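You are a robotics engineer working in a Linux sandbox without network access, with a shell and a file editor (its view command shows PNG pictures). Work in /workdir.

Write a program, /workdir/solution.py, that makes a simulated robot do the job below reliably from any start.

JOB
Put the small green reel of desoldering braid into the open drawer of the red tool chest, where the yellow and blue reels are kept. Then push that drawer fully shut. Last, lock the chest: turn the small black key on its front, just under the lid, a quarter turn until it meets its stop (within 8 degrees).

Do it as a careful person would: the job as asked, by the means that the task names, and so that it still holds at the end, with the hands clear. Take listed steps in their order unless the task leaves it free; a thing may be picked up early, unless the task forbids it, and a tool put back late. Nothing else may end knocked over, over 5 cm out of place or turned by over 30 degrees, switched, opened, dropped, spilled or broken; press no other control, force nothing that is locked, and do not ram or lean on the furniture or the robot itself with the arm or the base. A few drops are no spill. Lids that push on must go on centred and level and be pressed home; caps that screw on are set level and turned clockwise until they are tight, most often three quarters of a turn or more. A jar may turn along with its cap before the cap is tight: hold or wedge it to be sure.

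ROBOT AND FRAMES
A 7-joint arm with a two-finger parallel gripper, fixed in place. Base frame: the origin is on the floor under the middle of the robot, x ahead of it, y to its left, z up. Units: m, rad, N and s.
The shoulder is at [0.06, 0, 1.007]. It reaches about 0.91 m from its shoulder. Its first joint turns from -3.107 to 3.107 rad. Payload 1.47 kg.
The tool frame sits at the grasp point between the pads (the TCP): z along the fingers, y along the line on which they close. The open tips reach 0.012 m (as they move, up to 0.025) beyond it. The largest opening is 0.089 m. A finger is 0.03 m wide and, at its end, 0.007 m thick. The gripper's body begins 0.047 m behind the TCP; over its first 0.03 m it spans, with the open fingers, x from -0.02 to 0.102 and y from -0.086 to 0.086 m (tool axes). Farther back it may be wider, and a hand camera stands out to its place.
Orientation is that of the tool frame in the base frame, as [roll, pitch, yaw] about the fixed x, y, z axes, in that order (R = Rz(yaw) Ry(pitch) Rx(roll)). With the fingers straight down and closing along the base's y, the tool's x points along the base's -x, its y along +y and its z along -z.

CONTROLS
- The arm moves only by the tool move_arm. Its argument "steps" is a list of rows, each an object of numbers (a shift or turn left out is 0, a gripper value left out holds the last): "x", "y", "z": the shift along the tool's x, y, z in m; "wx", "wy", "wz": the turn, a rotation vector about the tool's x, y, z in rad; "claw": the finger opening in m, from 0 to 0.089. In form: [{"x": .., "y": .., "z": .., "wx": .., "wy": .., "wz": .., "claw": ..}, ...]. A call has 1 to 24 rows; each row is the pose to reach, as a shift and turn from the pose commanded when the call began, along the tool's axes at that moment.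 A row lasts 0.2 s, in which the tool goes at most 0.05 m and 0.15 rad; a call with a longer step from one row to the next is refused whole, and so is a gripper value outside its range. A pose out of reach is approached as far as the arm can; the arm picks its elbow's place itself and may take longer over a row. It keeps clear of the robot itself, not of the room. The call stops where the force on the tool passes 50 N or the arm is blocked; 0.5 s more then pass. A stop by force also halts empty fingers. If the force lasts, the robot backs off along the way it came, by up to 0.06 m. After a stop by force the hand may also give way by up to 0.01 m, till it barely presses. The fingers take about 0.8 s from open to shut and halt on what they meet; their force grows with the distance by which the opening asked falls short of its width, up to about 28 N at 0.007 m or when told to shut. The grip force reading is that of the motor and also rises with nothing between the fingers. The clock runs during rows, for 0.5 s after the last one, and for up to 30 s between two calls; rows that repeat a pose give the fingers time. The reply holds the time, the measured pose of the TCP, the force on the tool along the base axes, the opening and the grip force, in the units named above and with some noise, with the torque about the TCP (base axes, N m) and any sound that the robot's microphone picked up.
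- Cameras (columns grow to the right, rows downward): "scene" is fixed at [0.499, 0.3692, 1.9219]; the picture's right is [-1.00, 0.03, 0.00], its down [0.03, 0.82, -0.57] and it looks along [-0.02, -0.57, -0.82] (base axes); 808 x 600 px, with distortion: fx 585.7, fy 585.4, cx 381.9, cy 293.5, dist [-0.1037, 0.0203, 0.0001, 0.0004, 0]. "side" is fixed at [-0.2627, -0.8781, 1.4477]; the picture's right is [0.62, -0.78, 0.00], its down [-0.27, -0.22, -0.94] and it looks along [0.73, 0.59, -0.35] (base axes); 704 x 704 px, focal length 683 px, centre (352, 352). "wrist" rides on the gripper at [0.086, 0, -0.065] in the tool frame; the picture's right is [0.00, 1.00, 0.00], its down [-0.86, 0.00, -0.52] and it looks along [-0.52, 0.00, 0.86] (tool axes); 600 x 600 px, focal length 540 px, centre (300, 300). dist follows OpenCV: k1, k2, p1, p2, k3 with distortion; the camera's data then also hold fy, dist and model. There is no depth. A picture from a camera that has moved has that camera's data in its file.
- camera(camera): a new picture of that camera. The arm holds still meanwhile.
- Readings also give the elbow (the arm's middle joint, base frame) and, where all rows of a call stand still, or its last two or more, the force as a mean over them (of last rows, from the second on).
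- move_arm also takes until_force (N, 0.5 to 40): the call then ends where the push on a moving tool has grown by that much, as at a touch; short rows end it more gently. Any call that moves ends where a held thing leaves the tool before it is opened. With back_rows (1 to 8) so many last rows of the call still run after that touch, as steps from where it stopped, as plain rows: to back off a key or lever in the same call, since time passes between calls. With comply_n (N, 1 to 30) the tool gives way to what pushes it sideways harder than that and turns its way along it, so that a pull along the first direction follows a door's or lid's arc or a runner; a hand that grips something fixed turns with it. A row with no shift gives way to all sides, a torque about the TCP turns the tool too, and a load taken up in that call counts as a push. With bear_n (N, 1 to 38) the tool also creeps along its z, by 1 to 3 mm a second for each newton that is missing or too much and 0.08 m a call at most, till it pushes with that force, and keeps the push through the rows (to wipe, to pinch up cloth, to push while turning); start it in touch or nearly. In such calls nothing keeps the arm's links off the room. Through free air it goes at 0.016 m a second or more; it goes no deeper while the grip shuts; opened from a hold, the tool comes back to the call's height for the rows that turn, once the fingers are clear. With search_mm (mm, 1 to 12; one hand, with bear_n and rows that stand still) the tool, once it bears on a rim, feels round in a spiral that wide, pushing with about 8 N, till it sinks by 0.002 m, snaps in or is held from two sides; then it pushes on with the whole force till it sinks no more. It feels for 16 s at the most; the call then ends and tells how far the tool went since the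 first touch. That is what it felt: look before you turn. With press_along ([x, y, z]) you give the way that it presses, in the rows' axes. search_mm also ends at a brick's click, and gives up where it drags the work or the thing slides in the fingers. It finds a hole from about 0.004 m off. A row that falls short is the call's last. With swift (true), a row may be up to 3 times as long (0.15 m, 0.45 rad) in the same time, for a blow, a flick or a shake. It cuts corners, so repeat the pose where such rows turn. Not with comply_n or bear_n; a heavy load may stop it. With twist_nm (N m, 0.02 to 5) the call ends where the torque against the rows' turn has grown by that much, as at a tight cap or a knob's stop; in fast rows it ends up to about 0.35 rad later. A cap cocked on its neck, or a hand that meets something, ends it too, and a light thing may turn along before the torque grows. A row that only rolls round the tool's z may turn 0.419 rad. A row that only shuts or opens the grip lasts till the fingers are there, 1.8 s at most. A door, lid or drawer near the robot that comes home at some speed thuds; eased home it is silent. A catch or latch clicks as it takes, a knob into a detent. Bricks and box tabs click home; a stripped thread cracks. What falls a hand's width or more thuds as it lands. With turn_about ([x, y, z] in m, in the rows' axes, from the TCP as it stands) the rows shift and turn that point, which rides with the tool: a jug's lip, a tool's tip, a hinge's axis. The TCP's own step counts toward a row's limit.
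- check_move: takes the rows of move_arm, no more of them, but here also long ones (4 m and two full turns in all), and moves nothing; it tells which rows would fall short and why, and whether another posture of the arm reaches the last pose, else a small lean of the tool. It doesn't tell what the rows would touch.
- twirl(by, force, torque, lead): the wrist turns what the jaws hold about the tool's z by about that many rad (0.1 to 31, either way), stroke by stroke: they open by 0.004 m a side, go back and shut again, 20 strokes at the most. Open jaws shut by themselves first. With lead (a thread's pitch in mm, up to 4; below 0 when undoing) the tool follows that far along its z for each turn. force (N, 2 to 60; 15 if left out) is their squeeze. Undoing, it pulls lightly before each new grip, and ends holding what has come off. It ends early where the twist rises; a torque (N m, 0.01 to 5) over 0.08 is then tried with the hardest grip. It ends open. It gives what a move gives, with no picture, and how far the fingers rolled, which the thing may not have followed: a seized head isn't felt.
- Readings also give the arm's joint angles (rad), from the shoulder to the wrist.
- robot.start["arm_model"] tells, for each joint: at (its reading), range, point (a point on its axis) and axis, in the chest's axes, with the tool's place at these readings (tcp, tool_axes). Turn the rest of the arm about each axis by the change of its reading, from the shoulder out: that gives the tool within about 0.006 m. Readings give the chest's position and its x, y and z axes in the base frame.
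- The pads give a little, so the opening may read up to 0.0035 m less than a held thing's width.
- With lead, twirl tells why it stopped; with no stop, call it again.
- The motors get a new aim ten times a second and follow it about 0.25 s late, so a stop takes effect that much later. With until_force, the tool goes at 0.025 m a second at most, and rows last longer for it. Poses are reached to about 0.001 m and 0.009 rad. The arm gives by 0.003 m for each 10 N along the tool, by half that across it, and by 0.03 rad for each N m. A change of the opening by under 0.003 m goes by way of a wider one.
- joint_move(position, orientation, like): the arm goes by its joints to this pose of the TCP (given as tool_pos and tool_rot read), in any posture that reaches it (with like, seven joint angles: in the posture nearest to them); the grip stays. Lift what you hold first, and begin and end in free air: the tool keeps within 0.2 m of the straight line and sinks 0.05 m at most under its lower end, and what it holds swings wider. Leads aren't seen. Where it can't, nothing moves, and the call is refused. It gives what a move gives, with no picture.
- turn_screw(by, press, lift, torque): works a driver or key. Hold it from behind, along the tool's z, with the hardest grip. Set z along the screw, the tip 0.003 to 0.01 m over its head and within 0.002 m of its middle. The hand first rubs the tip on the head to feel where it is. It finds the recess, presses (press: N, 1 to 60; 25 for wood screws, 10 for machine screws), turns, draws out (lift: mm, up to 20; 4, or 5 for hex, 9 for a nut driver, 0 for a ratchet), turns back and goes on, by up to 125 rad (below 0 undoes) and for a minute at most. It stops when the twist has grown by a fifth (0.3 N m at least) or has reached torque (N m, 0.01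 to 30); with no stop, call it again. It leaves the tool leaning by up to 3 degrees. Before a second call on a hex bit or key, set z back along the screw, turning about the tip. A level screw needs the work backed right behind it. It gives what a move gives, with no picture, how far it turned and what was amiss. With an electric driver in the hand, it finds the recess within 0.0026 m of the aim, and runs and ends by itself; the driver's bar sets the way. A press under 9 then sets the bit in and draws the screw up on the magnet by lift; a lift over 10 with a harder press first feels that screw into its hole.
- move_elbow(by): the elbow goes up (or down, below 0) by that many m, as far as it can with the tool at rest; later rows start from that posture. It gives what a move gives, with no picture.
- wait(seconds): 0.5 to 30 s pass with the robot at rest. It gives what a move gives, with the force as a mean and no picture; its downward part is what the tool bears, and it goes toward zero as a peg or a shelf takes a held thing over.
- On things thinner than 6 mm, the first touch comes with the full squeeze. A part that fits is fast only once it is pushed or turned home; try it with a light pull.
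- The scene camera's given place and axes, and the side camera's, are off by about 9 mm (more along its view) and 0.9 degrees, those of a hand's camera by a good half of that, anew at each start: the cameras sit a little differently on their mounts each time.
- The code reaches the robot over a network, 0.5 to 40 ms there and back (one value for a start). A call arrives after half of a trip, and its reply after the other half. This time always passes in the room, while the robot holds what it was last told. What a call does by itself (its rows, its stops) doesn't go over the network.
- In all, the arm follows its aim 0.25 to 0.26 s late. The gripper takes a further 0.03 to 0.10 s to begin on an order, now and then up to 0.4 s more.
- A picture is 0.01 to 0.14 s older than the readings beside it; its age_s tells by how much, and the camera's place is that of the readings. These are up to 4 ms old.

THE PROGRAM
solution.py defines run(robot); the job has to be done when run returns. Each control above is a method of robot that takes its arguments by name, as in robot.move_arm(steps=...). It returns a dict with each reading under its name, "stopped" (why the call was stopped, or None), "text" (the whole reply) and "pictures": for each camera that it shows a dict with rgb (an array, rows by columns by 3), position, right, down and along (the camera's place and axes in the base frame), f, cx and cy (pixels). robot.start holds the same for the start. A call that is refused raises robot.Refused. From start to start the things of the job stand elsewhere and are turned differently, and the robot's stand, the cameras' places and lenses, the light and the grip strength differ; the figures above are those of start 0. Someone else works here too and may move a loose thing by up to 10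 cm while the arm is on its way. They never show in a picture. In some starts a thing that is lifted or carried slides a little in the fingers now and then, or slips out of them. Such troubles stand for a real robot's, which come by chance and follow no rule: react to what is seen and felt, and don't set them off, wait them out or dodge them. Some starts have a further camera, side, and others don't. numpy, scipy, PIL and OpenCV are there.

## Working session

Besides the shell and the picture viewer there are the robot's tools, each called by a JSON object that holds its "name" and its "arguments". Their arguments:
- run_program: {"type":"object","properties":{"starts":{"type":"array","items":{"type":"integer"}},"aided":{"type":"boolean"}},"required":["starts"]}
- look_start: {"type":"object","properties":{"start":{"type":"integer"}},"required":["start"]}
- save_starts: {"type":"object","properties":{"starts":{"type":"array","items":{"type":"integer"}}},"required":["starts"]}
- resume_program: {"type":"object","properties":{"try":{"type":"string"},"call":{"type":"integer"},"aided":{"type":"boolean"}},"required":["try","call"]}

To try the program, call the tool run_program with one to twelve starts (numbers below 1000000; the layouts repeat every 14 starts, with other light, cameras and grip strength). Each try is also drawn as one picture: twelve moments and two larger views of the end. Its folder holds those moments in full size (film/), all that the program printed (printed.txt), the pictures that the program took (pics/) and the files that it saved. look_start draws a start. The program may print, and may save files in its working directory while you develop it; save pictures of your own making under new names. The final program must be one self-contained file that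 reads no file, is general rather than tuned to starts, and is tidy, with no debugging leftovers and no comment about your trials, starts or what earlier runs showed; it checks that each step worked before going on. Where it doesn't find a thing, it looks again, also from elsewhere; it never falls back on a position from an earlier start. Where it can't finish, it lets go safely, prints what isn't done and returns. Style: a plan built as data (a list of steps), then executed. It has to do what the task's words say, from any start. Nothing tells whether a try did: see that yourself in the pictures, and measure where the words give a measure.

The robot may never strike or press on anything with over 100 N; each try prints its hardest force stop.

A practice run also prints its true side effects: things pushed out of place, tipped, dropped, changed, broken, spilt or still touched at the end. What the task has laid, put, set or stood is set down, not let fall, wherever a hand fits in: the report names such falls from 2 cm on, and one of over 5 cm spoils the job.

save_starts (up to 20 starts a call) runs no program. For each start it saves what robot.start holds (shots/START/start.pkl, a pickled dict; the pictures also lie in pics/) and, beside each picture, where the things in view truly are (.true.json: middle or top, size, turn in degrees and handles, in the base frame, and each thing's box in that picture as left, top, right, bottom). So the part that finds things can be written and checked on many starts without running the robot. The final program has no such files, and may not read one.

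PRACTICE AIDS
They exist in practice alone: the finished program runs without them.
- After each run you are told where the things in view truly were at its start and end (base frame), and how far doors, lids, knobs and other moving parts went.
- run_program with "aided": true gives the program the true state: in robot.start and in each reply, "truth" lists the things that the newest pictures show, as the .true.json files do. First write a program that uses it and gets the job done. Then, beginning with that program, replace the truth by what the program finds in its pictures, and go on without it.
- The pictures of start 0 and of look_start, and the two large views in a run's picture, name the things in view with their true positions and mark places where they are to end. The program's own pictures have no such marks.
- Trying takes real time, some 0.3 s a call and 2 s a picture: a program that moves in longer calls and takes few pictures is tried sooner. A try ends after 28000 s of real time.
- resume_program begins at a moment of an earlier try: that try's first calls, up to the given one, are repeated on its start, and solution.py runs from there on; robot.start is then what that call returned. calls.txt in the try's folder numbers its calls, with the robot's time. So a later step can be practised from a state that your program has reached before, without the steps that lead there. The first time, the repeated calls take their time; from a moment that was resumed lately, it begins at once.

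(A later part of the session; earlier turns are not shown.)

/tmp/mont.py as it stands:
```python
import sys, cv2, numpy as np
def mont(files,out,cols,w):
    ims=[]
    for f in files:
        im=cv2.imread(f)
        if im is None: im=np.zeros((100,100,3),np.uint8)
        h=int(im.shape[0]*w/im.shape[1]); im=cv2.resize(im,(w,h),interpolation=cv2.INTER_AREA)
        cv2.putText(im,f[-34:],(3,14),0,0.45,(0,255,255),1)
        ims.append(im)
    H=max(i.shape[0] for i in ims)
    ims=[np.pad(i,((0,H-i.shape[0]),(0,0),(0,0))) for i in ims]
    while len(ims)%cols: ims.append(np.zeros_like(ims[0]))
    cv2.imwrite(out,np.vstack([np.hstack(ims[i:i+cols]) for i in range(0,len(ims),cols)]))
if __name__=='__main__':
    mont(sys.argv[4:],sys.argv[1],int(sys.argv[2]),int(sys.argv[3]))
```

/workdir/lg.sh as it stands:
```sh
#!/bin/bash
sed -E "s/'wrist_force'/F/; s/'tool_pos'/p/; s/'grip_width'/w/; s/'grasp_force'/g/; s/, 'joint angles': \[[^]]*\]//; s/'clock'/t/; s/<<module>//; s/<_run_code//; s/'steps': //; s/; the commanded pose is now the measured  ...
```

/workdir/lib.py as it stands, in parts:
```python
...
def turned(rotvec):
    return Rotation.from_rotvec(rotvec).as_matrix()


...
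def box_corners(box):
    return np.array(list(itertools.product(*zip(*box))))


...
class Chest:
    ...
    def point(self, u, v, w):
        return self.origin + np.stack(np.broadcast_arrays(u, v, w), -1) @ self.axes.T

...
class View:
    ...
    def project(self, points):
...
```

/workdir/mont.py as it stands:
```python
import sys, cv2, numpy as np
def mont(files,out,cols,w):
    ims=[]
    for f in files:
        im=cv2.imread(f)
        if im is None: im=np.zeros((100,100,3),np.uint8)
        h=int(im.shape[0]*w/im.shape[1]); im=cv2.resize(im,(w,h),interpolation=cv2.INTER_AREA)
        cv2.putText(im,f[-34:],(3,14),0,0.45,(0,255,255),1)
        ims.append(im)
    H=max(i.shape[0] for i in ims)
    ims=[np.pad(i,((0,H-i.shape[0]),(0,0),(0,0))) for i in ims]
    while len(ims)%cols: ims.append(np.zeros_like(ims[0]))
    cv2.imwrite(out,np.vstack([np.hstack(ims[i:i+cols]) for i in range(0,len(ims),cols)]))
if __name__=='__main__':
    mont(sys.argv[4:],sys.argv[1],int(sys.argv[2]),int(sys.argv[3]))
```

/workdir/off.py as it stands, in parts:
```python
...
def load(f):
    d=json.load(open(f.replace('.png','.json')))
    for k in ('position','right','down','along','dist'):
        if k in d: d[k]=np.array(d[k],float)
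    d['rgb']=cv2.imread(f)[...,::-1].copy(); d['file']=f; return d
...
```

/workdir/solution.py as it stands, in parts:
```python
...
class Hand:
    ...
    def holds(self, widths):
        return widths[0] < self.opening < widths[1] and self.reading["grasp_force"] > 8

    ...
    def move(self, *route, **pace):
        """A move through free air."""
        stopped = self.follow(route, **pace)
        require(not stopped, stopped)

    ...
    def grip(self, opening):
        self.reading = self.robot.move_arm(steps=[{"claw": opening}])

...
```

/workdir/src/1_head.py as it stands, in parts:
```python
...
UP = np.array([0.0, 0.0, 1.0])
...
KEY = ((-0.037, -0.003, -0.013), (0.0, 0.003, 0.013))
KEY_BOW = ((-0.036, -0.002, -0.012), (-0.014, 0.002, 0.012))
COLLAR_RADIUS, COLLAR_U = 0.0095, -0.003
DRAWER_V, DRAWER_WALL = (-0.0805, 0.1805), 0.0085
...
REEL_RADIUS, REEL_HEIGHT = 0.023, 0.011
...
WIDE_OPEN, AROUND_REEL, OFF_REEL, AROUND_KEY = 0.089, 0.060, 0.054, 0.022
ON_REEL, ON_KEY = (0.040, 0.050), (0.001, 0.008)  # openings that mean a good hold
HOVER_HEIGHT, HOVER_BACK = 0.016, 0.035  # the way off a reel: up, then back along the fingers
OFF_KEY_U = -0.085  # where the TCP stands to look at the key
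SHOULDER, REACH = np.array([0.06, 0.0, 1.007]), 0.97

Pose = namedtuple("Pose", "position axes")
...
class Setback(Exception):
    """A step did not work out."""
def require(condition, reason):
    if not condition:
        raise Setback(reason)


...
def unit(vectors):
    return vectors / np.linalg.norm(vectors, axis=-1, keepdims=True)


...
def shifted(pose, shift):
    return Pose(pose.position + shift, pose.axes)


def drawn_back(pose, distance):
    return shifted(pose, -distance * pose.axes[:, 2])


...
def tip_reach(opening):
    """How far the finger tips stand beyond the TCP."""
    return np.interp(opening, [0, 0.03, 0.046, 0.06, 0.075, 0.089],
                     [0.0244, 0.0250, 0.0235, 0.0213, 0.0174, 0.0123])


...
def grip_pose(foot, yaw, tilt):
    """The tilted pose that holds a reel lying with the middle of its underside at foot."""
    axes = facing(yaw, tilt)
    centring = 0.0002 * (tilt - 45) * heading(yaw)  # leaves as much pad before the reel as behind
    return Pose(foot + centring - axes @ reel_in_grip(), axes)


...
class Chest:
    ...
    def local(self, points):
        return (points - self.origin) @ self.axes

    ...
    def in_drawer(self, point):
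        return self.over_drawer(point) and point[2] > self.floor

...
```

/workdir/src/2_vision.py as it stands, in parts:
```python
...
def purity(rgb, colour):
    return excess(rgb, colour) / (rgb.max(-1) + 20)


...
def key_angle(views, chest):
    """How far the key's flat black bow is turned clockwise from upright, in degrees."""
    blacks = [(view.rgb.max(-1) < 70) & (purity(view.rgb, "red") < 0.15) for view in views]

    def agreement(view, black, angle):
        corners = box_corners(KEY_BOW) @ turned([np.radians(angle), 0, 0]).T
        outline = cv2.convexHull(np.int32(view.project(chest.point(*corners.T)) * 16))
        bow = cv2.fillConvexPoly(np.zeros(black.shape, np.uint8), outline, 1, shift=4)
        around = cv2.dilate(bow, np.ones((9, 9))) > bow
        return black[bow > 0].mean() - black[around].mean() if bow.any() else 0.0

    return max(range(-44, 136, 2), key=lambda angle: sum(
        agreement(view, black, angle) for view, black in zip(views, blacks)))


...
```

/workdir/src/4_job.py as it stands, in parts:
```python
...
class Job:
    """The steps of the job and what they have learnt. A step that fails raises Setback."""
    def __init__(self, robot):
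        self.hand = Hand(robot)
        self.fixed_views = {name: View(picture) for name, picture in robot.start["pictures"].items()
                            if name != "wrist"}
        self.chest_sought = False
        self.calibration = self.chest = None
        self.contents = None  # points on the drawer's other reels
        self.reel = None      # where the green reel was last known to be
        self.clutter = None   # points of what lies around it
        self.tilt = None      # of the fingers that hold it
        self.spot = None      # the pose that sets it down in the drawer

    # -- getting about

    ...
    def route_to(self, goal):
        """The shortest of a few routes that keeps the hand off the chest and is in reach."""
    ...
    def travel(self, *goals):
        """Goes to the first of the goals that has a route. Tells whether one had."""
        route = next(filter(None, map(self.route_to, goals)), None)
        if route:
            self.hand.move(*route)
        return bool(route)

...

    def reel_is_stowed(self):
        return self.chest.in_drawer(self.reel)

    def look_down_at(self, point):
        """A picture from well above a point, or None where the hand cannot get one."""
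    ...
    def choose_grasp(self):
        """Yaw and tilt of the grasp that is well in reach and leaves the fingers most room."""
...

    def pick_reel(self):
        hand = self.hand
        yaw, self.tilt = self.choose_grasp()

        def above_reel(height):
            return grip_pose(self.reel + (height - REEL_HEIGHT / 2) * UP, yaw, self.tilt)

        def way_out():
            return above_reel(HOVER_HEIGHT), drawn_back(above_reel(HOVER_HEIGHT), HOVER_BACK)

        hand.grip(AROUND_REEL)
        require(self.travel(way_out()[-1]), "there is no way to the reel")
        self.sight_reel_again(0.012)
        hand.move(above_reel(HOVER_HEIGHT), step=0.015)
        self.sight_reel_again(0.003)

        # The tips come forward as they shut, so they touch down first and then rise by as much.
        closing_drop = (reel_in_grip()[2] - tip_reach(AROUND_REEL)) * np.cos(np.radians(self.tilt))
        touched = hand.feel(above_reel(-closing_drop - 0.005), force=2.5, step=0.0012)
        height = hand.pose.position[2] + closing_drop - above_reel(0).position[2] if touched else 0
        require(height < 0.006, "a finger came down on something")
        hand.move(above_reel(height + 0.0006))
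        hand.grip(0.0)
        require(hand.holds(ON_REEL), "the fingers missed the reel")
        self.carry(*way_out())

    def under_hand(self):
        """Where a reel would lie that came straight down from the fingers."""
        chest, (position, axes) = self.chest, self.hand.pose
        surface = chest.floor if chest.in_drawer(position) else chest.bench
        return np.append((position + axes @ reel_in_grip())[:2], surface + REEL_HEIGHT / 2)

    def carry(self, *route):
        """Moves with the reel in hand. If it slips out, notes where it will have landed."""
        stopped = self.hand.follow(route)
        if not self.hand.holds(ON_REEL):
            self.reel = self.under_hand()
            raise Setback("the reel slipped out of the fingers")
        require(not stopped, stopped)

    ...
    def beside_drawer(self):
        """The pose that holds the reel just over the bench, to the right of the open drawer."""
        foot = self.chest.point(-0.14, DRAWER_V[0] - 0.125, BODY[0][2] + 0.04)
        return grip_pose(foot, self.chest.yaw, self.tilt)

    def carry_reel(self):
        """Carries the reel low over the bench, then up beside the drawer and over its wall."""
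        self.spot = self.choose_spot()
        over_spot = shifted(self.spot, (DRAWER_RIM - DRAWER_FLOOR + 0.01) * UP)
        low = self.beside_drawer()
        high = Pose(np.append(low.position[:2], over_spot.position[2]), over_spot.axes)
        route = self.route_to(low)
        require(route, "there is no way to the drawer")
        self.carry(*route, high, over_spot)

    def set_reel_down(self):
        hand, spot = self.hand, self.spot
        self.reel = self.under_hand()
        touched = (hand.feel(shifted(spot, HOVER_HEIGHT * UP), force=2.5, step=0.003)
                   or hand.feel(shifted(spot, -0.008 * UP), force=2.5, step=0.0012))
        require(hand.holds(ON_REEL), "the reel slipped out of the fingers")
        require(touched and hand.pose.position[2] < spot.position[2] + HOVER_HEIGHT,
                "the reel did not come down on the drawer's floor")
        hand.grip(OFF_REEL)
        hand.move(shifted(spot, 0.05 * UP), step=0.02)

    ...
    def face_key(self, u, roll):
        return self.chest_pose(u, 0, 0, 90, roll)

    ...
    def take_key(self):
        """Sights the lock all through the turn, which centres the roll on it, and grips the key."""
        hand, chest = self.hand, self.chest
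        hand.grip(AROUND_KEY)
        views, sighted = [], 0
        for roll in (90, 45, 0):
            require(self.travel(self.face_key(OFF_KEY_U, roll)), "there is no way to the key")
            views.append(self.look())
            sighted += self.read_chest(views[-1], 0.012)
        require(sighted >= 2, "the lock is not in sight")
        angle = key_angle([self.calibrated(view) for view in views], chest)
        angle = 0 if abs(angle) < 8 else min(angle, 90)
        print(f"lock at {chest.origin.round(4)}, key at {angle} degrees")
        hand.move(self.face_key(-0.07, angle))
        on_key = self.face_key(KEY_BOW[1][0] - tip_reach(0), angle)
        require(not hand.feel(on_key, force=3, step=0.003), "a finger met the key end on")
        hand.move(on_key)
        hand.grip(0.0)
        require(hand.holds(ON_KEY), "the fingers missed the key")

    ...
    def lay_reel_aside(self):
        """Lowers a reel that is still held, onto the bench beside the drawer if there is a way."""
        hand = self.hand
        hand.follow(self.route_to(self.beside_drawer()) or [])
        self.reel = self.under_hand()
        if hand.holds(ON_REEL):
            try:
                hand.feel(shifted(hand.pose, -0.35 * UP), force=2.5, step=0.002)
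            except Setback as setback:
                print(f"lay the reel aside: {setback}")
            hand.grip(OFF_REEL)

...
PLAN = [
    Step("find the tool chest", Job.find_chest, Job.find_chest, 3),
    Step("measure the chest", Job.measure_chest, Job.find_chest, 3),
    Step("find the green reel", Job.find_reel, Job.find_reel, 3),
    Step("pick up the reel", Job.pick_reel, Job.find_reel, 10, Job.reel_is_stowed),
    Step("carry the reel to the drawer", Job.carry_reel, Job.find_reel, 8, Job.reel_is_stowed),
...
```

```bash
cd /workdir && cat t_key.py replay.py build.sh src/9_debug.py src/9_force.py src/9_force_key.py; ls runs | tail -30; ls v | head -50
```

```text
from replay import *
def cases(pattern='runs/0*_start*'):
    for d,s,P in runs(pattern):
        if d[5:8] in ('009','010','011'): continue
        tc,tr=true_of(s)
        M=[View(load(f)) for w,f in P if 'measure_chest' in w][-5:]; K=[View(load(f)) for w,f in P if 'take_key' in w][:3]; L=[View(load(f)) for w,f in P if 'release_key' in w][-1:]
        if len(K)<3 or not L: continue
        j=Job(R); j.chest=c=Chest(tc.point(.004,.003,0),tc.yaw+.01,.15); j.calibration=Calibration(c.origin)
        for v in M: j.read_chest(v,.02)
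        j.read_drawer(M); c.opening=0
        for v in K: j.read_chest(v,.012)
        yield s,c,[j.calibrated(v) for v in K],[j.calibrated(v) for v in L]
if __name__=='__main__':
    C=list(cases()); pickle.dump(C,open('v/keys.pkl','wb')); T=[]
    for s,c,K,L in C:
        if s in (106,110,111):
            row=[]
            for v,a in zip(K+L,(0,0,0,90)):
                im=np.clip(v.rgb,0,255).astype(np.uint8).copy(); p=v.project(c.point(-.02,0,0)).astype(int)
                im=cv2.resize(im[p[1]-60:p[1]+60,p[0]-60:p[0]+60],None,fx=3,fy=3)
                cs=box_corners(KEY_BOW)@turned([np.radians(a),0,0]).T
                cv2.polylines(im,[cv2.convexHull(np.int32((v.project(c.point(*cs.T))-p+60.5)*3))],True,(0,255,0),1); row.append(im)
            T.append(np.hstack(row))
    cv2.imwrite('v/a.png',np.vstack(T)[...,::-1])
import numpy as np, glob, sys, os, re, json, pickle
import lib
from lib import *
from off import load
from t_coarse import truth
np.set_printoptions(precision=1,suppress=True,linewidth=170)
def runs(pattern='runs/0*_start*'):
    for d in sorted(glob.glob(pattern)):
        if os.path.exists(d+'/log.txt'):
            s=int(d.split('start')[1])
            who=[l.split()[4] for l in open(d+'/log.txt') if ' camera ' in l]
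            pics=[f for f in sorted(glob.glob(d+'/pics/*.png')) if '/000_' not in f]
            yield d,s,list(zip(who,pics))
def true_of(s):
    return truth(s%14)
class R: start={'pictures':{}}
if __name__=='__main__':
    E=[]
    for d,s,P in runs(sys.argv[1] if len(sys.argv)>1 else 'runs/0*_start*'):
        tc,tr=true_of(s)
        M=[View(load(f)) for w,f in P if 'measure_chest' in w][-5:]; K=[View(load(f)) for w,f in P if 'take_key' in w][:3]
        if len(K)<3: continue
        j=Job(R); j.chest=c=Chest(tc.point(.004,.003,0),tc.yaw+.01,.15); j.calibration=Calibration(c.origin)
        for v in M: j.read_chest(v,.02)
        j.read_drawer(M); e1=tc.local(c.origin)*1000; op=c.opening; m1=j.calibration.mount*1000
        G=[]
        for w,f in P:
            if 'sight_reel' in w:
                v=View(load(f)).mounted(j.calibration.mount); r=find_reels(v,'green',c)
                if r and r[0].misfit<.2: G.append((r[0].distance-np.linalg.norm(r[0].centre-v.position))*1000)
        c.opening=0
        for v in K: j.read_chest(v,.012)
        e2=tc.local(c.origin)*1000
        row=np.r_[e1,(op-.15)*1000,np.degrees(c.yaw-tc.yaw),e2,np.mean(G)]; E.append(row)
        print(s,row,m1,j.calibration.mount*1000,round(j.calibration.solve(),2))
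    E=np.array(E); print('mean',E.mean(0),'\nsd',E.std(0))
#!/bin/bash
cd /workdir; cat src/1_head.py src/2_vision.py src/3_hand.py src/4_job.py > solution.py; cp solution.py lib.py; python3 -c "import lib"
if [ "$1" = debug ]; then cat src/9_debug.py >> solution.py; fi


_plain_run = run


class _Logged:
    def __init__(self, robot):
        self._robot, self.start, self.Refused = robot, robot.start, robot.Refused
        self._log = open("log.txt", "w")
        self._n = 0

    def __getattr__(self, name):
        method = getattr(self._robot, name)

        def call(**arguments):
            import inspect
            self._n += 1
            who = [f.function for f in inspect.stack()[1:7] if f.function not in ("run", "_plain_run", "<genexpr>")]
            reply = method(**arguments)
            short = {k: (len(v) if k == "steps" else v) for k, v in arguments.items()}
            if name in ("camera", "check_move"):
                print(self._n, name, short, "<".join(who[:4]), reply.get("would fall short", "") if name == "check_move" else "", file=self._log, flush=True)
            else:
                print(self._n, name, short, "<".join(who[:4]), {k: reply.get(k) for k in ("clock", "tool_pos", "wrist_force", "grip_width", "grasp_force", "heard", "stopped", "fell short", "joint angles") if reply.get(k) is not None}, file=self._log, flush=True)
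            if name == "move_arm" and "short" in reply["text"]:
                print("   TEXT", reply["text"][reply["text"].find("short") - 60:][:300], file=self._log, flush=True)
            return reply
        return call


def run(robot):
    _plain_run(_Logged(robot))


_n = Counter()
def _once(key):
    _n[key] += 1
    return _n[key] == 1

_fit = fit_chest
def fit_chest(views):
    chest = _fit(views)
    print("fit", len(views), chest and (chest.origin.round(3), np.degrees(chest.yaw).round(1)))
    return None if _once("fit") else chest

_choose = Job.choose_grasp
def _c(self):
    yaw, tilt = _choose(self)
    if _once("grasp"):
        yaw, tilt = bearing(self.reel), 60
    print("grasp", round(np.degrees(yaw - self.chest.yaw)), tilt)
    return yaw, tilt
Job.choose_grasp = _c

_aside = Job.lay_reel_aside
def _a(self):
    if _once("aside"):
        goal = grip_pose(self.chest.point(-0.10, -0.04, BODY[0][2] + 0.02), self.chest.yaw, self.tilt)
        keep = self.beside_drawer
        self.hand.follow(self.route_to(keep()))
        self.beside_drawer = lambda: goal
        _aside(self)
        del self.beside_drawer
    else:
        _aside(self)
Job.lay_reel_aside = _a

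_roll = Job.key_roll
def _r(self):
    if _once("key"):
        self.hand.follow([self.face_key(self.chest.local(self.hand.pose.position)[0], 50)], turn=0.06)
        raise Setback("forced")
    return _roll(self)
Job.key_roll = _r


_n = Counter()
def _once(key):
    _n[key] += 1
    return _n[key] == 1

_roll = Job.key_roll
def _r(self):
    if _once("key"):
        self.hand.follow([self.face_key(self.chest.local(self.hand.pose.position)[0], 50)], turn=0.06)
        raise Setback("forced")
    return _roll(self)
Job.key_roll = _r
007_start12
007_start5
008_start1
008_start10
008_start11
008_start13
008_start2
008_start3
008_start4
008_start6
008_start7
008_start8
008_start9
009_start13
009_start6
010_start13
010_start6
011_start8
012_start100
012_start101
012_start102
012_start103
012_start104
012_start105
012_start106
012_start107
012_start108
012_start109
012_start110
012_start111
a.png
b.png
c.png
keys.pkl
```

```bash
cd /workdir && cat > t_key2.py <<'E'
from replay import *
C=pickle.load(open('v/keys.pkl','rb'))
def ka(views,chest,box,mode,ring=9):
    def dk(view):
        b=view.rgb.max(-1)
        if mode=='log': return -np.log(b+8)
        if mode=='lin': return -b
        if mode=='rel':
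            p=view.project(chest.point(-.02,0,0)).astype(int)
            w=b[max(p[1]-50,0):p[1]+50,max(p[0]-50,0):p[0]+50]
            lo=np.percentile(w,3)
            return 1-np.clip((b-lo)/(lo+20),0,1)
    D=[dk(v) for v in views]
    def ag(view,d,angle):
        corners = box_corners(box) @ turned([np.radians(angle), 0, 0]).T
        outline = cv2.convexHull(np.int32(view.project(chest.point(*corners.T)) * 16))
        bow = cv2.fillConvexPoly(np.zeros(d.shape, np.uint8), outline, 1, shift=4)
        around = cv2.dilate(bow, np.ones((ring, ring))) > bow
        return d[bow > 0].mean() - d[around].mean() if bow.any() else 0.0
    return max(range(-44,136,2),key=lambda a:sum(ag(v,d,a) for v,d in zip(views,D)))
for box in [((-0.035,-0.0018,-0.0107),(-0.0155,0.0018,0.0107)),((-0.035,-0.0015,-0.011),(-0.015,0.0015,0.011))]:
  for mode in ('log','rel'):
    a=np.array([ka(K,c,box,mode) for s,c,K,L in C]); b=np.array([ka(L,c,box,mode)-90 for s,c,K,L in C])
    print(box,mode); print(a); print(b)
E
python3 t_key2.py
```

```text
((-0.035, -0.0018, -0.0107), (-0.0155, 0.0018, 0.0107)) log
[0 0 0 0 0 0 0 0 0 0 0 0 0 0 0 0 0 0 0 0 0 0]
[2 0 0 0 0 0 0 2 0 0 0 0 0 0 0 0 0 0 0 0 0 0]
((-0.035, -0.0018, -0.0107), (-0.0155, 0.0018, 0.0107)) rel
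[0 0 0 0 0 0 0 0 0 0 0 0 0 0 0 0 0 0 0 0 0 0]
[ 2  0  0  2 -2  0  0  2  0  0  0  0  2  0  0  0  0  0  0  2  0 -2]
((-0.035, -0.0015, -0.011), (-0.015, 0.0015, 0.011)) log
[ 0  0  0  0  0  0 -2 -2  0  0  0 -2 -2  0  0  0  0  0 -2  0  0  0]
[ 2  0  0  0  0  0  0  0  0  0  0 -2 -2  2  0  0  0  0  2  0  0  0]
((-0.035, -0.0015, -0.011), (-0.015, 0.0015, 0.011)) rel
[ 0  0  0  0  0  0 -2  2  0  0  0  0 -2  0  0  0  0  0 -2  0  2  0]
[2 0 0 0 0 0 0 2 0 0 0 0 2 0 0 0 0 0 2 0 0 0]
```

```bash
cd /workdir && python3 - <<'E'
def sub(path, old, new):
    s=open(path).read(); assert s.count(old)==1,(path,old,s.count(old)); open(path,'w').write(s.replace(old,new))
sub('src/1_head.py','KEY_BOW = ((-0.036, -0.002, -0.012), (-0.014, 0.002, 0.012))','KEY_BOW = ((-0.035, -0.0018, -0.0107), (-0.0155, 0.0018, 0.0107))')
sub('src/1_head.py','OFF_KEY_U = -0.085  # where the TCP stands to look at the key\n','OFF_KEY_U = -0.085  # where the TCP stands to look at the key\nON_KEY_U = -0.014   # where the finger tips stand to hold it\n')
sub('src/2_vision.py','''    blacks = [(view.rgb.max(-1) < 70) & (purity(view.rgb, "red") < 0.15) for view in views]

    def agreement(view, black, angle):
        corners = box_corners(KEY_BOW) @ turned([np.radians(angle), 0, 0]).T
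        outline = cv2.convexHull(np.int32(view.project(chest.point(*corners.T)) * 16))
        bow = cv2.fillConvexPoly(np.zeros(black.shape, np.uint8), outline, 1, shift=4)
        around = cv2.dilate(bow, np.ones((9, 9))) > bow
        return black[bow > 0].mean() - black[around].mean() if bow.any() else 0.0

    return max(range(-44, 136, 2), key=lambda angle: sum(
        agreement(view, black, angle) for view, black in zip(views, blacks)))
''','''    lights = [np.log(view.rgb.max(-1) + 8) for view in views]

    def contrast(view, light, angle):
        corners = box_corners(KEY_BOW) @ turned([np.radians(angle), 0, 0]).T
        outline = cv2.convexHull(np.int32(view.project(chest.point(*corners.T)) * 16))
        bow = cv2.fillConvexPoly(np.zeros(light.shape, np.uint8), outline, 1, shift=4)
        around = cv2.dilate(bow, np.ones((9, 9))) > bow
        return light[around].mean() - light[bow > 0].mean() if bow.any() else 0.0

    return max(range(-44, 136, 2), key=lambda angle: sum(
        contrast(view, light, angle) for view, light in zip(views, lights)))
''')
J='src/4_job.py'
sub(J,'self.face_key(KEY_BOW[1][0] - tip_reach(0), angle)','self.face_key(ON_KEY_U - tip_reach(0), angle)')
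sub(J,'''        self.spot = None      # the pose that sets it down in the drawer
''','''        self.spot = None      # the pose that sets it down in the drawer
        self.stuck_in_drawer = False  # it fell in, and the fingers could not get it again
''')
sub(J,'''    def reel_is_stowed(self):
        return self.chest.in_drawer(self.reel)

''','')
sub(J,'''    def pick_reel(self):
        hand = self.hand
        yaw, self.tilt = self.choose_grasp()

        def above_reel(height):
            return grip_pose(self.reel + (height - REEL_HEIGHT / 2) * UP, yaw, self.tilt)

        def way_out():
            return above_reel(HOVER_HEIGHT), drawn_back(above_reel(HOVER_HEIGHT), HOVER_BACK)

        hand.grip(AROUND_REEL)
        require(self.travel(way_out()[-1]), "there is no way to the reel")
''','''    def reel_must_stay(self):
        return self.stuck_in_drawer and self.chest.in_drawer(self.reel)

    def pick_reel(self):
        hand = self.hand
        self.stuck_in_drawer = self.chest.in_drawer(self.reel)
        yaw, self.tilt = self.choose_grasp()

        def above_reel(height):
            return grip_pose(self.reel + (height - REEL_HEIGHT / 2) * UP, yaw, self.tilt)

        hand.grip(AROUND_REEL)
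        require(self.travel(drawn_back(above_reel(HOVER_HEIGHT), HOVER_BACK)),
                "there is no way to the reel")
''')
sub(J,'''        require(hand.holds(ON_REEL), "the fingers missed the reel")
        self.carry(*way_out())
''','''        require(hand.holds(ON_REEL), "the fingers missed the reel")
        self.stuck_in_drawer = False
        lifted = above_reel(HOVER_HEIGHT)
        if self.chest.in_drawer(self.reel):
            self.carry(lifted)
        else:
            self.carry(lifted, drawn_back(lifted, HOVER_BACK))
''')
sub(J,'''        route = self.route_to(low)
        require(route, "there is no way to the drawer")
        self.carry(*route, high, over_spot)
''','''        first, *rest = [over_spot] if self.chest.in_drawer(self.reel) else [low, high, over_spot]
        route = self.route_to(first)
        require(route, "there is no way to the drawer")
        self.carry(*route, *rest)
''')
s=open(J).read().replace('Job.reel_is_stowed','Job.reel_must_stay'); open(J,'w').write(s)
E
cat > src/9_force_drop.py <<'E'


_n = Counter()
def _once(key):
    _n[key] += 1
    return _n[key] == 1

_set = Job.set_reel_down
def _s(self):
    if _once("drop"):
        import random
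        rng = random.Random(int(self.hand.reading["clock"] * 1000))
        back = rng.choice([0.0, 0.3, 0.6])
        low = self.beside_drawer().position
        here = self.hand.pose
        edge = self.chest.local(here.position)[1] - DRAWER_V[0] - 0.025
        way = unit((low - here.position) * [1, 1, 0])
        print("forced drop", back, edge)
        self.hand.move(shifted(here, way * edge * back))
        self.hand.grip(OFF_REEL)
        self.reel = self.under_hand()
        raise Setback("forced drop")
    return _set(self)
PLAN[5] = PLAN[5]._replace(action=_s)
E
./build.sh debug && cat src/9_force_drop.py >> solution.py && python3 -c "import solution" && grep -n "slip\|let fall" -r runs/012_start110/printed.txt; ./lg.sh runs/012_start110/log.txt | sed -n 1,200p | grep -n "carry\|set_reel" | cut -c1-260
```

```text
3:carry the reel to the drawer: the reel slipped out of the fingers
5:carry the reel to the drawer: the reel slipped out of the fingers
32:32 move_arm {4} go<follow<carry<pick_reel {t: 40.3, p: [0.7171, -0.2377, 0.9733], F: [0.1, 0.4, -0.4], w: 0.0438, g: 27.8}
33:33 check_move {1} reaches<route_to<carry_reel 
34:34 move_arm {23} go<follow<carry<carry_reel {t: 42.8, p: [0.6056, 0.0041, 0.9683], F: [0.7, 1.2, -0.3], w: 0.0001, g: 20.6, 'stopped': 'row 9: the held thing left the tool'}
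52:52 move_arm {4} go<follow<carry<pick_reel {t: 61.0, p: [0.6607, -0.1464, 0.976], F: [-0.7, -0.8, -0.7], w: 0.044, g: 28.3}
53:53 check_move {1} reaches<route_to<carry_reel 
54:54 move_arm {21} go<follow<carry<carry_reel {t: 66.0, p: [0.4607, 0.2799, 1.1908], F: [0.1, 0.5, -0.2], w: 0.0393, g: 27.2}
```

```bash
cd /workdir && ./lg.sh runs/012_start110/log.txt | sed -n 26,66p | cut -c1-230; cat runs/012_start110/printed.txt; echo; for d in runs/0*_start*; do [ -f $d/log.txt ] && echo "$d $(grep -E 'carry|set_reel_down' $d/log.txt | grep move_arm | grep -o "'grip_width': [0-9.]*" | cut -d' ' -f2 | tr '\n' ' ')"; done
```

```text
26 camera {'camera': 'wrist'} picture<look<sight_reel_again<pick_reel 
27 move_arm {5} go<follow<move<pick_reel {t: 32.0, p: [0.7328, -0.2443, 0.9455], F: [0.6, 0.5, -0.6], w: 0.06, g: 0.0}
28 camera {'camera': 'wrist'} picture<look<sight_reel_again<pick_reel 
29 move_arm {23, 'until_force': 2.5} go<feel<pick_reel {t: 36.2, p: [0.7344, -0.2451, 0.9259], F: [-0.8, -0.8, 0.2], w: 0.06, g: 0.1, 'stopped': "row 18: the force on the tool changed by as much as was asked; the commanded pose no
30 move_arm {3} go<follow<move<pick_reel {t: 37.4, p: [0.7334, -0.2434, 0.9291], F: [-0.4, 1.4, 0.0], w: 0.06, g: 0.0}
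31 move_arm {1} grip<pick_reel {t: 39.0, p: [0.7334, -0.2434, 0.9289], F: [0.6, 0.4, 0.4], w: 0.0438, g: 27.9}
32 move_arm {4} go<follow<carry<pick_reel {t: 40.3, p: [0.7171, -0.2377, 0.9733], F: [0.1, 0.4, -0.4], w: 0.0438, g: 27.8}
33 check_move {1} reaches<route_to<carry_reel 
34 move_arm {23} go<follow<carry<carry_reel {t: 42.8, p: [0.6056, 0.0041, 0.9683], F: [0.7, 1.2, -0.3], w: 0.0001, g: 20.6, 'stopped': 'row 9: the held thing left the tool'}
35 move_arm {1} grip<find_reel {t: 44.3, p: [0.6061, 0.0002, 0.9673], F: [-0.3, 0.3, 0.0], w: 0.0888, g: 0.1}
36 check_move {1} reaches<route_to<travel<look_down_at 
37 move_arm {6} go<follow<move<travel {t: 46.1, p: [0.568, 0.0028, 1.1041], F: [-0.1, 0.3, 0.4], w: 0.0888, g: 0.0}
38 camera {'camera': 'wrist'} picture<look<look_down_at<find_reel 
39 check_move {1} reaches<route_to<travel<look_down_at 
40 move_arm {6} go<follow<move<travel {t: 47.8, p: [0.6423, -0.1399, 1.1082], F: [0.1, 0.4, -0.1], w: 0.0888, g: 0.1}
41 camera {'camera': 'wrist'} picture<look<look_down_at<find_reel 
42 check_move {3} reaches<choose_grasp<pick_reel 
43 move_arm {1} grip<pick_reel {t: 49.0, p: [0.6422, -0.1397, 1.1082], F: [0.2, 0.2, 1.0], w: 0.0596, g: 0.1}
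44 check_move {1} reaches<route_to<travel<pick_reel 
45 move_arm {6} go<follow<move<travel {t: 50.8, p: [0.6589, -0.1468, 0.9727], F: [0.1, 0.8, -0.1], w: 0.0596, g: 0.0}
46 camera {'camera': 'wrist'} picture<look<sight_reel_again<pick_reel 
47 move_arm {5} go<follow<move<pick_reel {t: 52.3, p: [0.6763, -0.1531, 0.9445], F: [-0.6, -0.9, -0.1], w: 0.0596, g: 0.1}
48 camera {'camera': 'wrist'} picture<look<sight_reel_again<pick_reel 
49 move_arm {22, 'until_force': 2.5} go<feel<pick_reel {t: 56.9, p: [0.6784, -0.1524, 0.9259], F: [0.1, -0.7, 1.1], w: 0.0596, g: 0.5, 'stopped': "row 20: the force on the tool changed by as much as was asked; the commanded pose n
50 move_arm {3} go<follow<move<pick_reel {t: 58.0, p: [0.6777, -0.1531, 0.9277], F: [0.1, -0.3, -0.9], w: 0.0596, g: 0.0}
51 move_arm {1} grip<pick_reel {t: 59.7, p: [0.6778, -0.1532, 0.9285], F: [-0.2, -0.7, 0.1], w: 0.044, g: 27.4}
52 move_arm {4} go<follow<carry<pick_reel {t: 61.0, p: [0.6607, -0.1464, 0.976], F: [-0.7, -0.8, -0.7], w: 0.044, g: 28.3}
53 check_move {1} reaches<route_to<carry_reel 
54 move_arm {21} go<follow<carry<carry_reel {t: 66.0, p: [0.4607, 0.2799, 1.1908], F: [0.1, 0.5, -0.2], w: 0.0393, g: 27.2}
55 move_arm {1} grip<find_reel {t: 67.4, p: [0.4606, 0.28, 1.1909], F: [-0.2, 0.6, -0.4], w: 0.0887, g: 0.0}
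56 check_move {1} reaches<route_to<travel<look_down_at 
57 move_arm {6} go<follow<move<travel {t: 69.1, p: [0.3942, 0.2759, 1.2931], F: [0.1, 0.1, 0.0], w: 0.0887, g: 0.0}
58 camera {'camera': 'wrist'} picture<look<look_down_at<find_reel 
59 move_arm {1} grip<check_reel_stowed {t: 70.2, p: [0.3943, 0.2759, 1.2931], F: [-0.6, -0.6, 0.0], w: 0.0599, g: 0.0}
60 check_move {1} reaches<route_to<travel<look_down_at 
61 move_arm {3} go<follow<move<travel {t: 71.4, p: [0.3915, 0.2737, 1.2898], F: [-0.4, 0.5, -0.9], w: 0.0599, g: 0.1}
62 camera {'camera': 'wrist'} picture<look<look_down_at<check_reel_stowed 
63 move_arm {1} grip<shut_drawer {t: 72.7, p: [0.3915, 0.2737, 1.2898], F: [0.0, 0.4, 0.4], w: 0.0, g: 20.2}
64 check_move {1} reaches<route_to<travel<shut_drawer 
65 move_arm {5} go<follow<move<travel {t: 74.5, p: [0.3186, 0.2439, 1.2017], F: [0.7, 0.4, 0.3], w: 0.0, g: 20.8}
66 move_arm {5} go<follow<move<shut_drawer {t: 76.1, p: [0.3216, 0.2446, 1.1525], F: [-0.6, 0.6, -0.4], w: 0.0, g: 20.7}
lock at [0.5047 0.3599 1.2312], chest turned 45.2 degrees, drawer open 0.1519 m
green reel at [ 0.7337 -0.244   0.9057]
carry the reel to the drawer: the reel slipped out of the fingers
green reel at [ 0.6776 -0.1534  0.9057]
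carry the reel to the drawer: the reel slipped out of the fingers
green reel at [0.4666 0.2837 1.1197]
reel lies at [0.4666 0.2841 1.1197]
drawer stops 0.0011 m from shut
lock at [0.5052 0.3601 1.231 ], key at 0 degrees
key turned to 90.1 degrees
key seen at 84 degrees
Done: the reel is in the drawer, the drawer is shut and the chest is locked.

runs/008_start1 0.0437 0.0437 0.0437 0.0437 0.0536 0.0536 
runs/008_start10 0.044 0.044 0.044 0.044 0.0536 0.0536 
runs/008_start11 0.0444 0.0 0.0434 0.0434 0.0434 0.0434 0.0547 0.0547 
runs/008_start13 0.0442 0.0442 0.0442 0.0442 0.0538 0.0538 
runs/008_start2 0.0443 0.0443 0.0443 0.0443 0.0537 0.0537 
runs/008_start3 0.0442 0.0426 0.0426 0.042 0.0536 0.0536 
runs/008_start4 0.0442 0.0442 0.0442 0.0442 0.0442 0.0538 0.0538 
runs/008_start6 
runs/008_start7 0.0444 0.0444 0.0444 0.0444 0.0538 0.0538 
runs/008_start8 0.0443 0.0444 0.0444 0.045 0.045 0.045 0.045 0.0536 0.0536 
runs/008_start9 0.044 0.044 0.044 0.044 0.0534 0.0534 
runs/009_start13 0.0443 
runs/009_start6 0.0444 
runs/010_start13 0.0439 0.0444 0.0438 0.0438 0.0438 0.0438 0.0536 0.0536 
runs/010_start6 0.0448 0.0439 0.0442 0.0431 0.0431 0.0431 0.0539 0.0539 
runs/011_start8 0.0449 0.0449 0.0449 0.0449 0.0536 0.0536 
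runs/012_start100 0.0439 0.0439 0.0439 0.0439 0.0535 0.0535 
runs/012_start101 0.0438 0.0438 0.0438 0.0438 0.0541 0.0541 
runs/012_start102 0.0438 0.0438 0.0438 0.0438 0.0438 0.0533 0.0533 
runs/012_start103 0.0434 0.0434 0.0434 0.0434 0.054 0.054 
runs/012_start104 0.0442 0.0442 0.0442 0.0442 0.0535 0.0535 
runs/012_start105 0.0442 0.0442 0.0442 0.0442 0.0541 0.0542 
runs/012_start106 0.044 0.044 0.044 0.044 0.0534 0.0534 
runs/012_start107 0.0436 0.0 0.0441 0.0441 0.0441 0.0441 0.0541 0.0541 
runs/012_start108 0.0443 0.0443 0.0443 0.0443 0.0537 0.0537 
runs/012_start109 0.0444 0.0444 0.0444 0.0444 0.0539 0.0539 
runs/012_start110 0.0438 0.0001 0.044 0.0393 
runs/012_start111 0.0436 0.043 0.043 0.043 0.0546 0.0546 
```

```bash
cd /workdir && ls runs/012_start110 runs/012_start110/film runs/012_start110/pics | head -80; cat runs/012_start110/calls.txt | sed -n 50,60p
```

```text
runs/012_start110:
calls.txt
film
film.png
log.txt
pics
printed.txt
solution.py

runs/012_start110/film:
00_0s.png
01_11s.png
02_20s.png
03_36s.png
04_48s.png
05_57s.png
06_71s.png
07_81s.png
08_94s.png
09_106s.png
10_112s.png
11_120s.png

runs/012_start110/pics:
000_scene.json
000_scene.png
000_side.json
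000_side.png
000_wrist.json
000_wrist.png
007_wrist.json
007_wrist.png
010_wrist.json
010_wrist.png
013_wrist.json
013_wrist.png
017_wrist.json
017_wrist.png
020_wrist.json
020_wrist.png
025_wrist.json
025_wrist.png
030_wrist.json
030_wrist.png
032_wrist.json
032_wrist.png
044_wrist.json
044_wrist.png
048_wrist.json
048_wrist.png
053_wrist.json
053_wrist.png
055_wrist.json
055_wrist.png
067_wrist.json
067_wrist.png
072_wrist.json
072_wrist.png
088_wrist.json
088_wrist.png
091_wrist.json
091_wrist.png
094_wrist.json
094_wrist.png
107_wrist.json
107_wrist.png
50 58.0 s move_arm
51 59.7 s move_arm
52 61.0 s move_arm
53 61.3 s check_move
54 66.0 s move_arm
55 67.4 s move_arm
56 67.4 s check_move
57 69.1 s move_arm
58 69.1 s camera
59 70.2 s move_arm
60 70.3 s check_move
```

```bash
cd /workdir && cat > solution.py <<'E'
def run(robot):
    print(robot.start["grip_width"], robot.start["grasp_force"])
    robot.camera(camera="wrist")
    robot.camera(camera="side")
    r = robot.wait(seconds=1.0)
    print(r["grip_width"], r["grasp_force"])
E
```

```text
(no output)
```

{"name": "resume_program", "arguments": {"try": "runs/012_start110", "call": 54}}

```text
start 110: the program ran to its end; ended at 68 s after 3 calls; force stops 0; side effects: wick is still touched; picture: runs/013_start110/film.png
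truly, at the start (base frame, m): desoldering braid middle [0.733, -0.245, 0.905], turned -55.0 degrees; inside of the tool chest braid drawer top [0.462, 0.388, 1.114], turned -45.0 degrees; tool chest braid drawer middle [0.441, 0.367, 1.122], slid to 0.15 (shut 0.0, open 0.212); tool chest lock key middle [0.492, 0.347, 1.231], turned to 0.0 degrees (shut 0.0, open 90.0)
truly, at the end (base frame, m): desoldering braid middle [0.464, 0.282, 1.16], turned 4.0 degrees; inside of the tool chest braid drawer top [0.462, 0.388, 1.114], turned -45.0 degrees; tool chest braid drawer middle [0.441, 0.367, 1.122], slid to 0.15 (shut 0.0, open 0.212); tool chest lock key middle [0.492, 0.347, 1.231], turned to 0.0 degrees (shut 0.0, open 90.0); desoldering braid middle [0.429, 0.355, 1.119], turned -35.0 degrees; desoldering braid middle [0.494, 0.424, 1.119], turned -39.0 degrees; desoldering braid middle [0.368, 0.41, 1.119], turned -51.0 degrees; tool chest tweezers drawer middle [0.547, 0.474, 1.171], slid to 0.0 (shut 0.0, open 0.212); desoldering braid middle [0.434, 0.483, 1.119], turned -46.0 degrees; tool chest drivers drawer middle [0.645, 0.372, 1.067], slid to 0.0 (shut 0.0, open 0.212); tool chest lid middle [0.669, 0.397, 1.29], turned to -0.0 degrees (shut 0.0, open 95.0); tool chest boards drawer middle [0.645, 0.372, 1.006], slid to 0.0 (shut 0.0, open 0.212); tool chest flux drawer middle [0.746, 0.275, 1.171], slid to 0.0 (shut 0.0, open 0.212); tool chest stubs drawer middle [0.746, 0.275, 1.122], slid to 0.0 (shut 0.0, open 0.212); tool chest spools drawer middle [0.644, 0.372, 0.941], slid to 0.0 (shut 0.0, open 0.212); brass standoff middle [0.325, 0.453, 0.913], turned -45.0 degrees
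truly, parts that move: tool chest braid drawer slides from 0 (shut) to 212 (open) mm: 150 at the start, 150 to 150 on the way, 150 at the end; tool chest lock key turns from 0 (shut) to 90 (open) degrees: 0 at the start, 0 to 0 on the way, 0 at the end; tool chest lid turns from 0 (shut) to 95 (open) degrees: -0 at the start, -0 to -0 on the way, -0 at the end; tool chest tweezers drawer slides from 0 (shut) to 212 (open) mm: 0 at the start, 0 to 0 on the way, 0 at the end; tool chest drivers drawer slides from 0 (shut) to 212 (open) mm: 0 at the start, 0 to 0 on the way, 0 at the end; tool chest flux drawer slides from 0 (shut) to 212 (open) mm: 0 at the start, 0 to 0 on the way, 0 at the end; tool chest stubs drawer slides from 0 (shut) to 212 (open) mm: 0 at the start, 0 to 0 on the way, 0 at the end; tool chest boards drawer slides from 0 (shut) to 212 (open) mm: 0 at the start, 0 to 0 on the way, 0 at the end
0.0392 27.1
0.0392 27.0
```

```bash
cd /workdir && ./build.sh && ls runs/013_start110/pics && python3 mont.py v/a.png 2 700 $(ls runs/013_start110/pics/*_wrist.png | tail -1) $(ls runs/013_start110/pics/*_side.png | tail -1)
```

```text
065_wrist.json
065_wrist.png
066_side.json
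066_side.png
```

View /workdir/v/a.png

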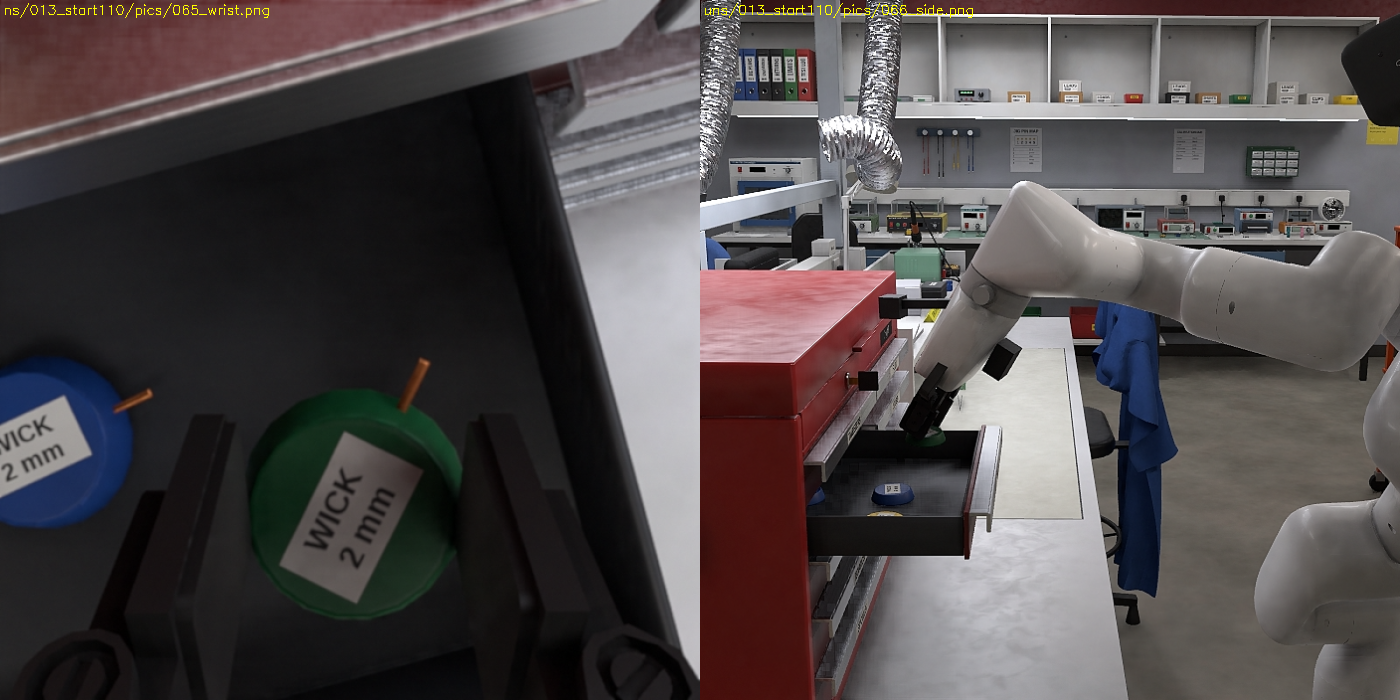

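```bash
cd /workdir && python3 - <<'E'
def sub(path, old, new, n=1):
    s=open(path).read(); assert s.count(old)==n,(path,old,s.count(old)); open(path,'w').write(s.replace(old,new))
sub('src/1_head.py','''# openings that mean a good hold
''','''# openings that mean a good hold
STILL_ON_REEL = (0.008, 0.050)  # a reel that has slid down hangs by its narrower top
''')
J='src/4_job.py'
sub(J,'''        require(hand.holds(ON_REEL), "the fingers missed the reel")
''','''        if not hand.holds(ON_REEL):
            hand.grip(AROUND_REEL)
            raise Setback("the fingers missed the reel")
''')
sub(J,'if not self.hand.holds(ON_REEL):','if not self.hand.holds(STILL_ON_REEL):')
sub(J,'require(hand.holds(ON_REEL), "the reel slipped','require(hand.holds(STILL_ON_REEL), "the reel slipped')
sub(J,'        if hand.holds(ON_REEL):','        if hand.holds(STILL_ON_REEL):',2)
E
grep -n "ON_REEL" src/*.py; ./build.sh debug && cat src/9_force_drop.py >> solution.py && python3 -c "import solution"
```

```text
src/1_head.py:42:ON_REEL, ON_KEY = (0.040, 0.050), (0.001, 0.008)  # openings that mean a good hold
src/1_head.py:43:STILL_ON_REEL = (0.008, 0.050)  # a reel that has slid down hangs by its narrower top
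src/4_job.py:248:        if not hand.holds(ON_REEL):
src/4_job.py:267:        if not self.hand.holds(STILL_ON_REEL):
src/4_job.py:317:        require(hand.holds(STILL_ON_REEL), "the reel slipped out of the fingers")
src/4_job.py:416:        if hand.holds(STILL_ON_REEL):
src/4_job.py:428:        if hand.holds(STILL_ON_REEL):
```

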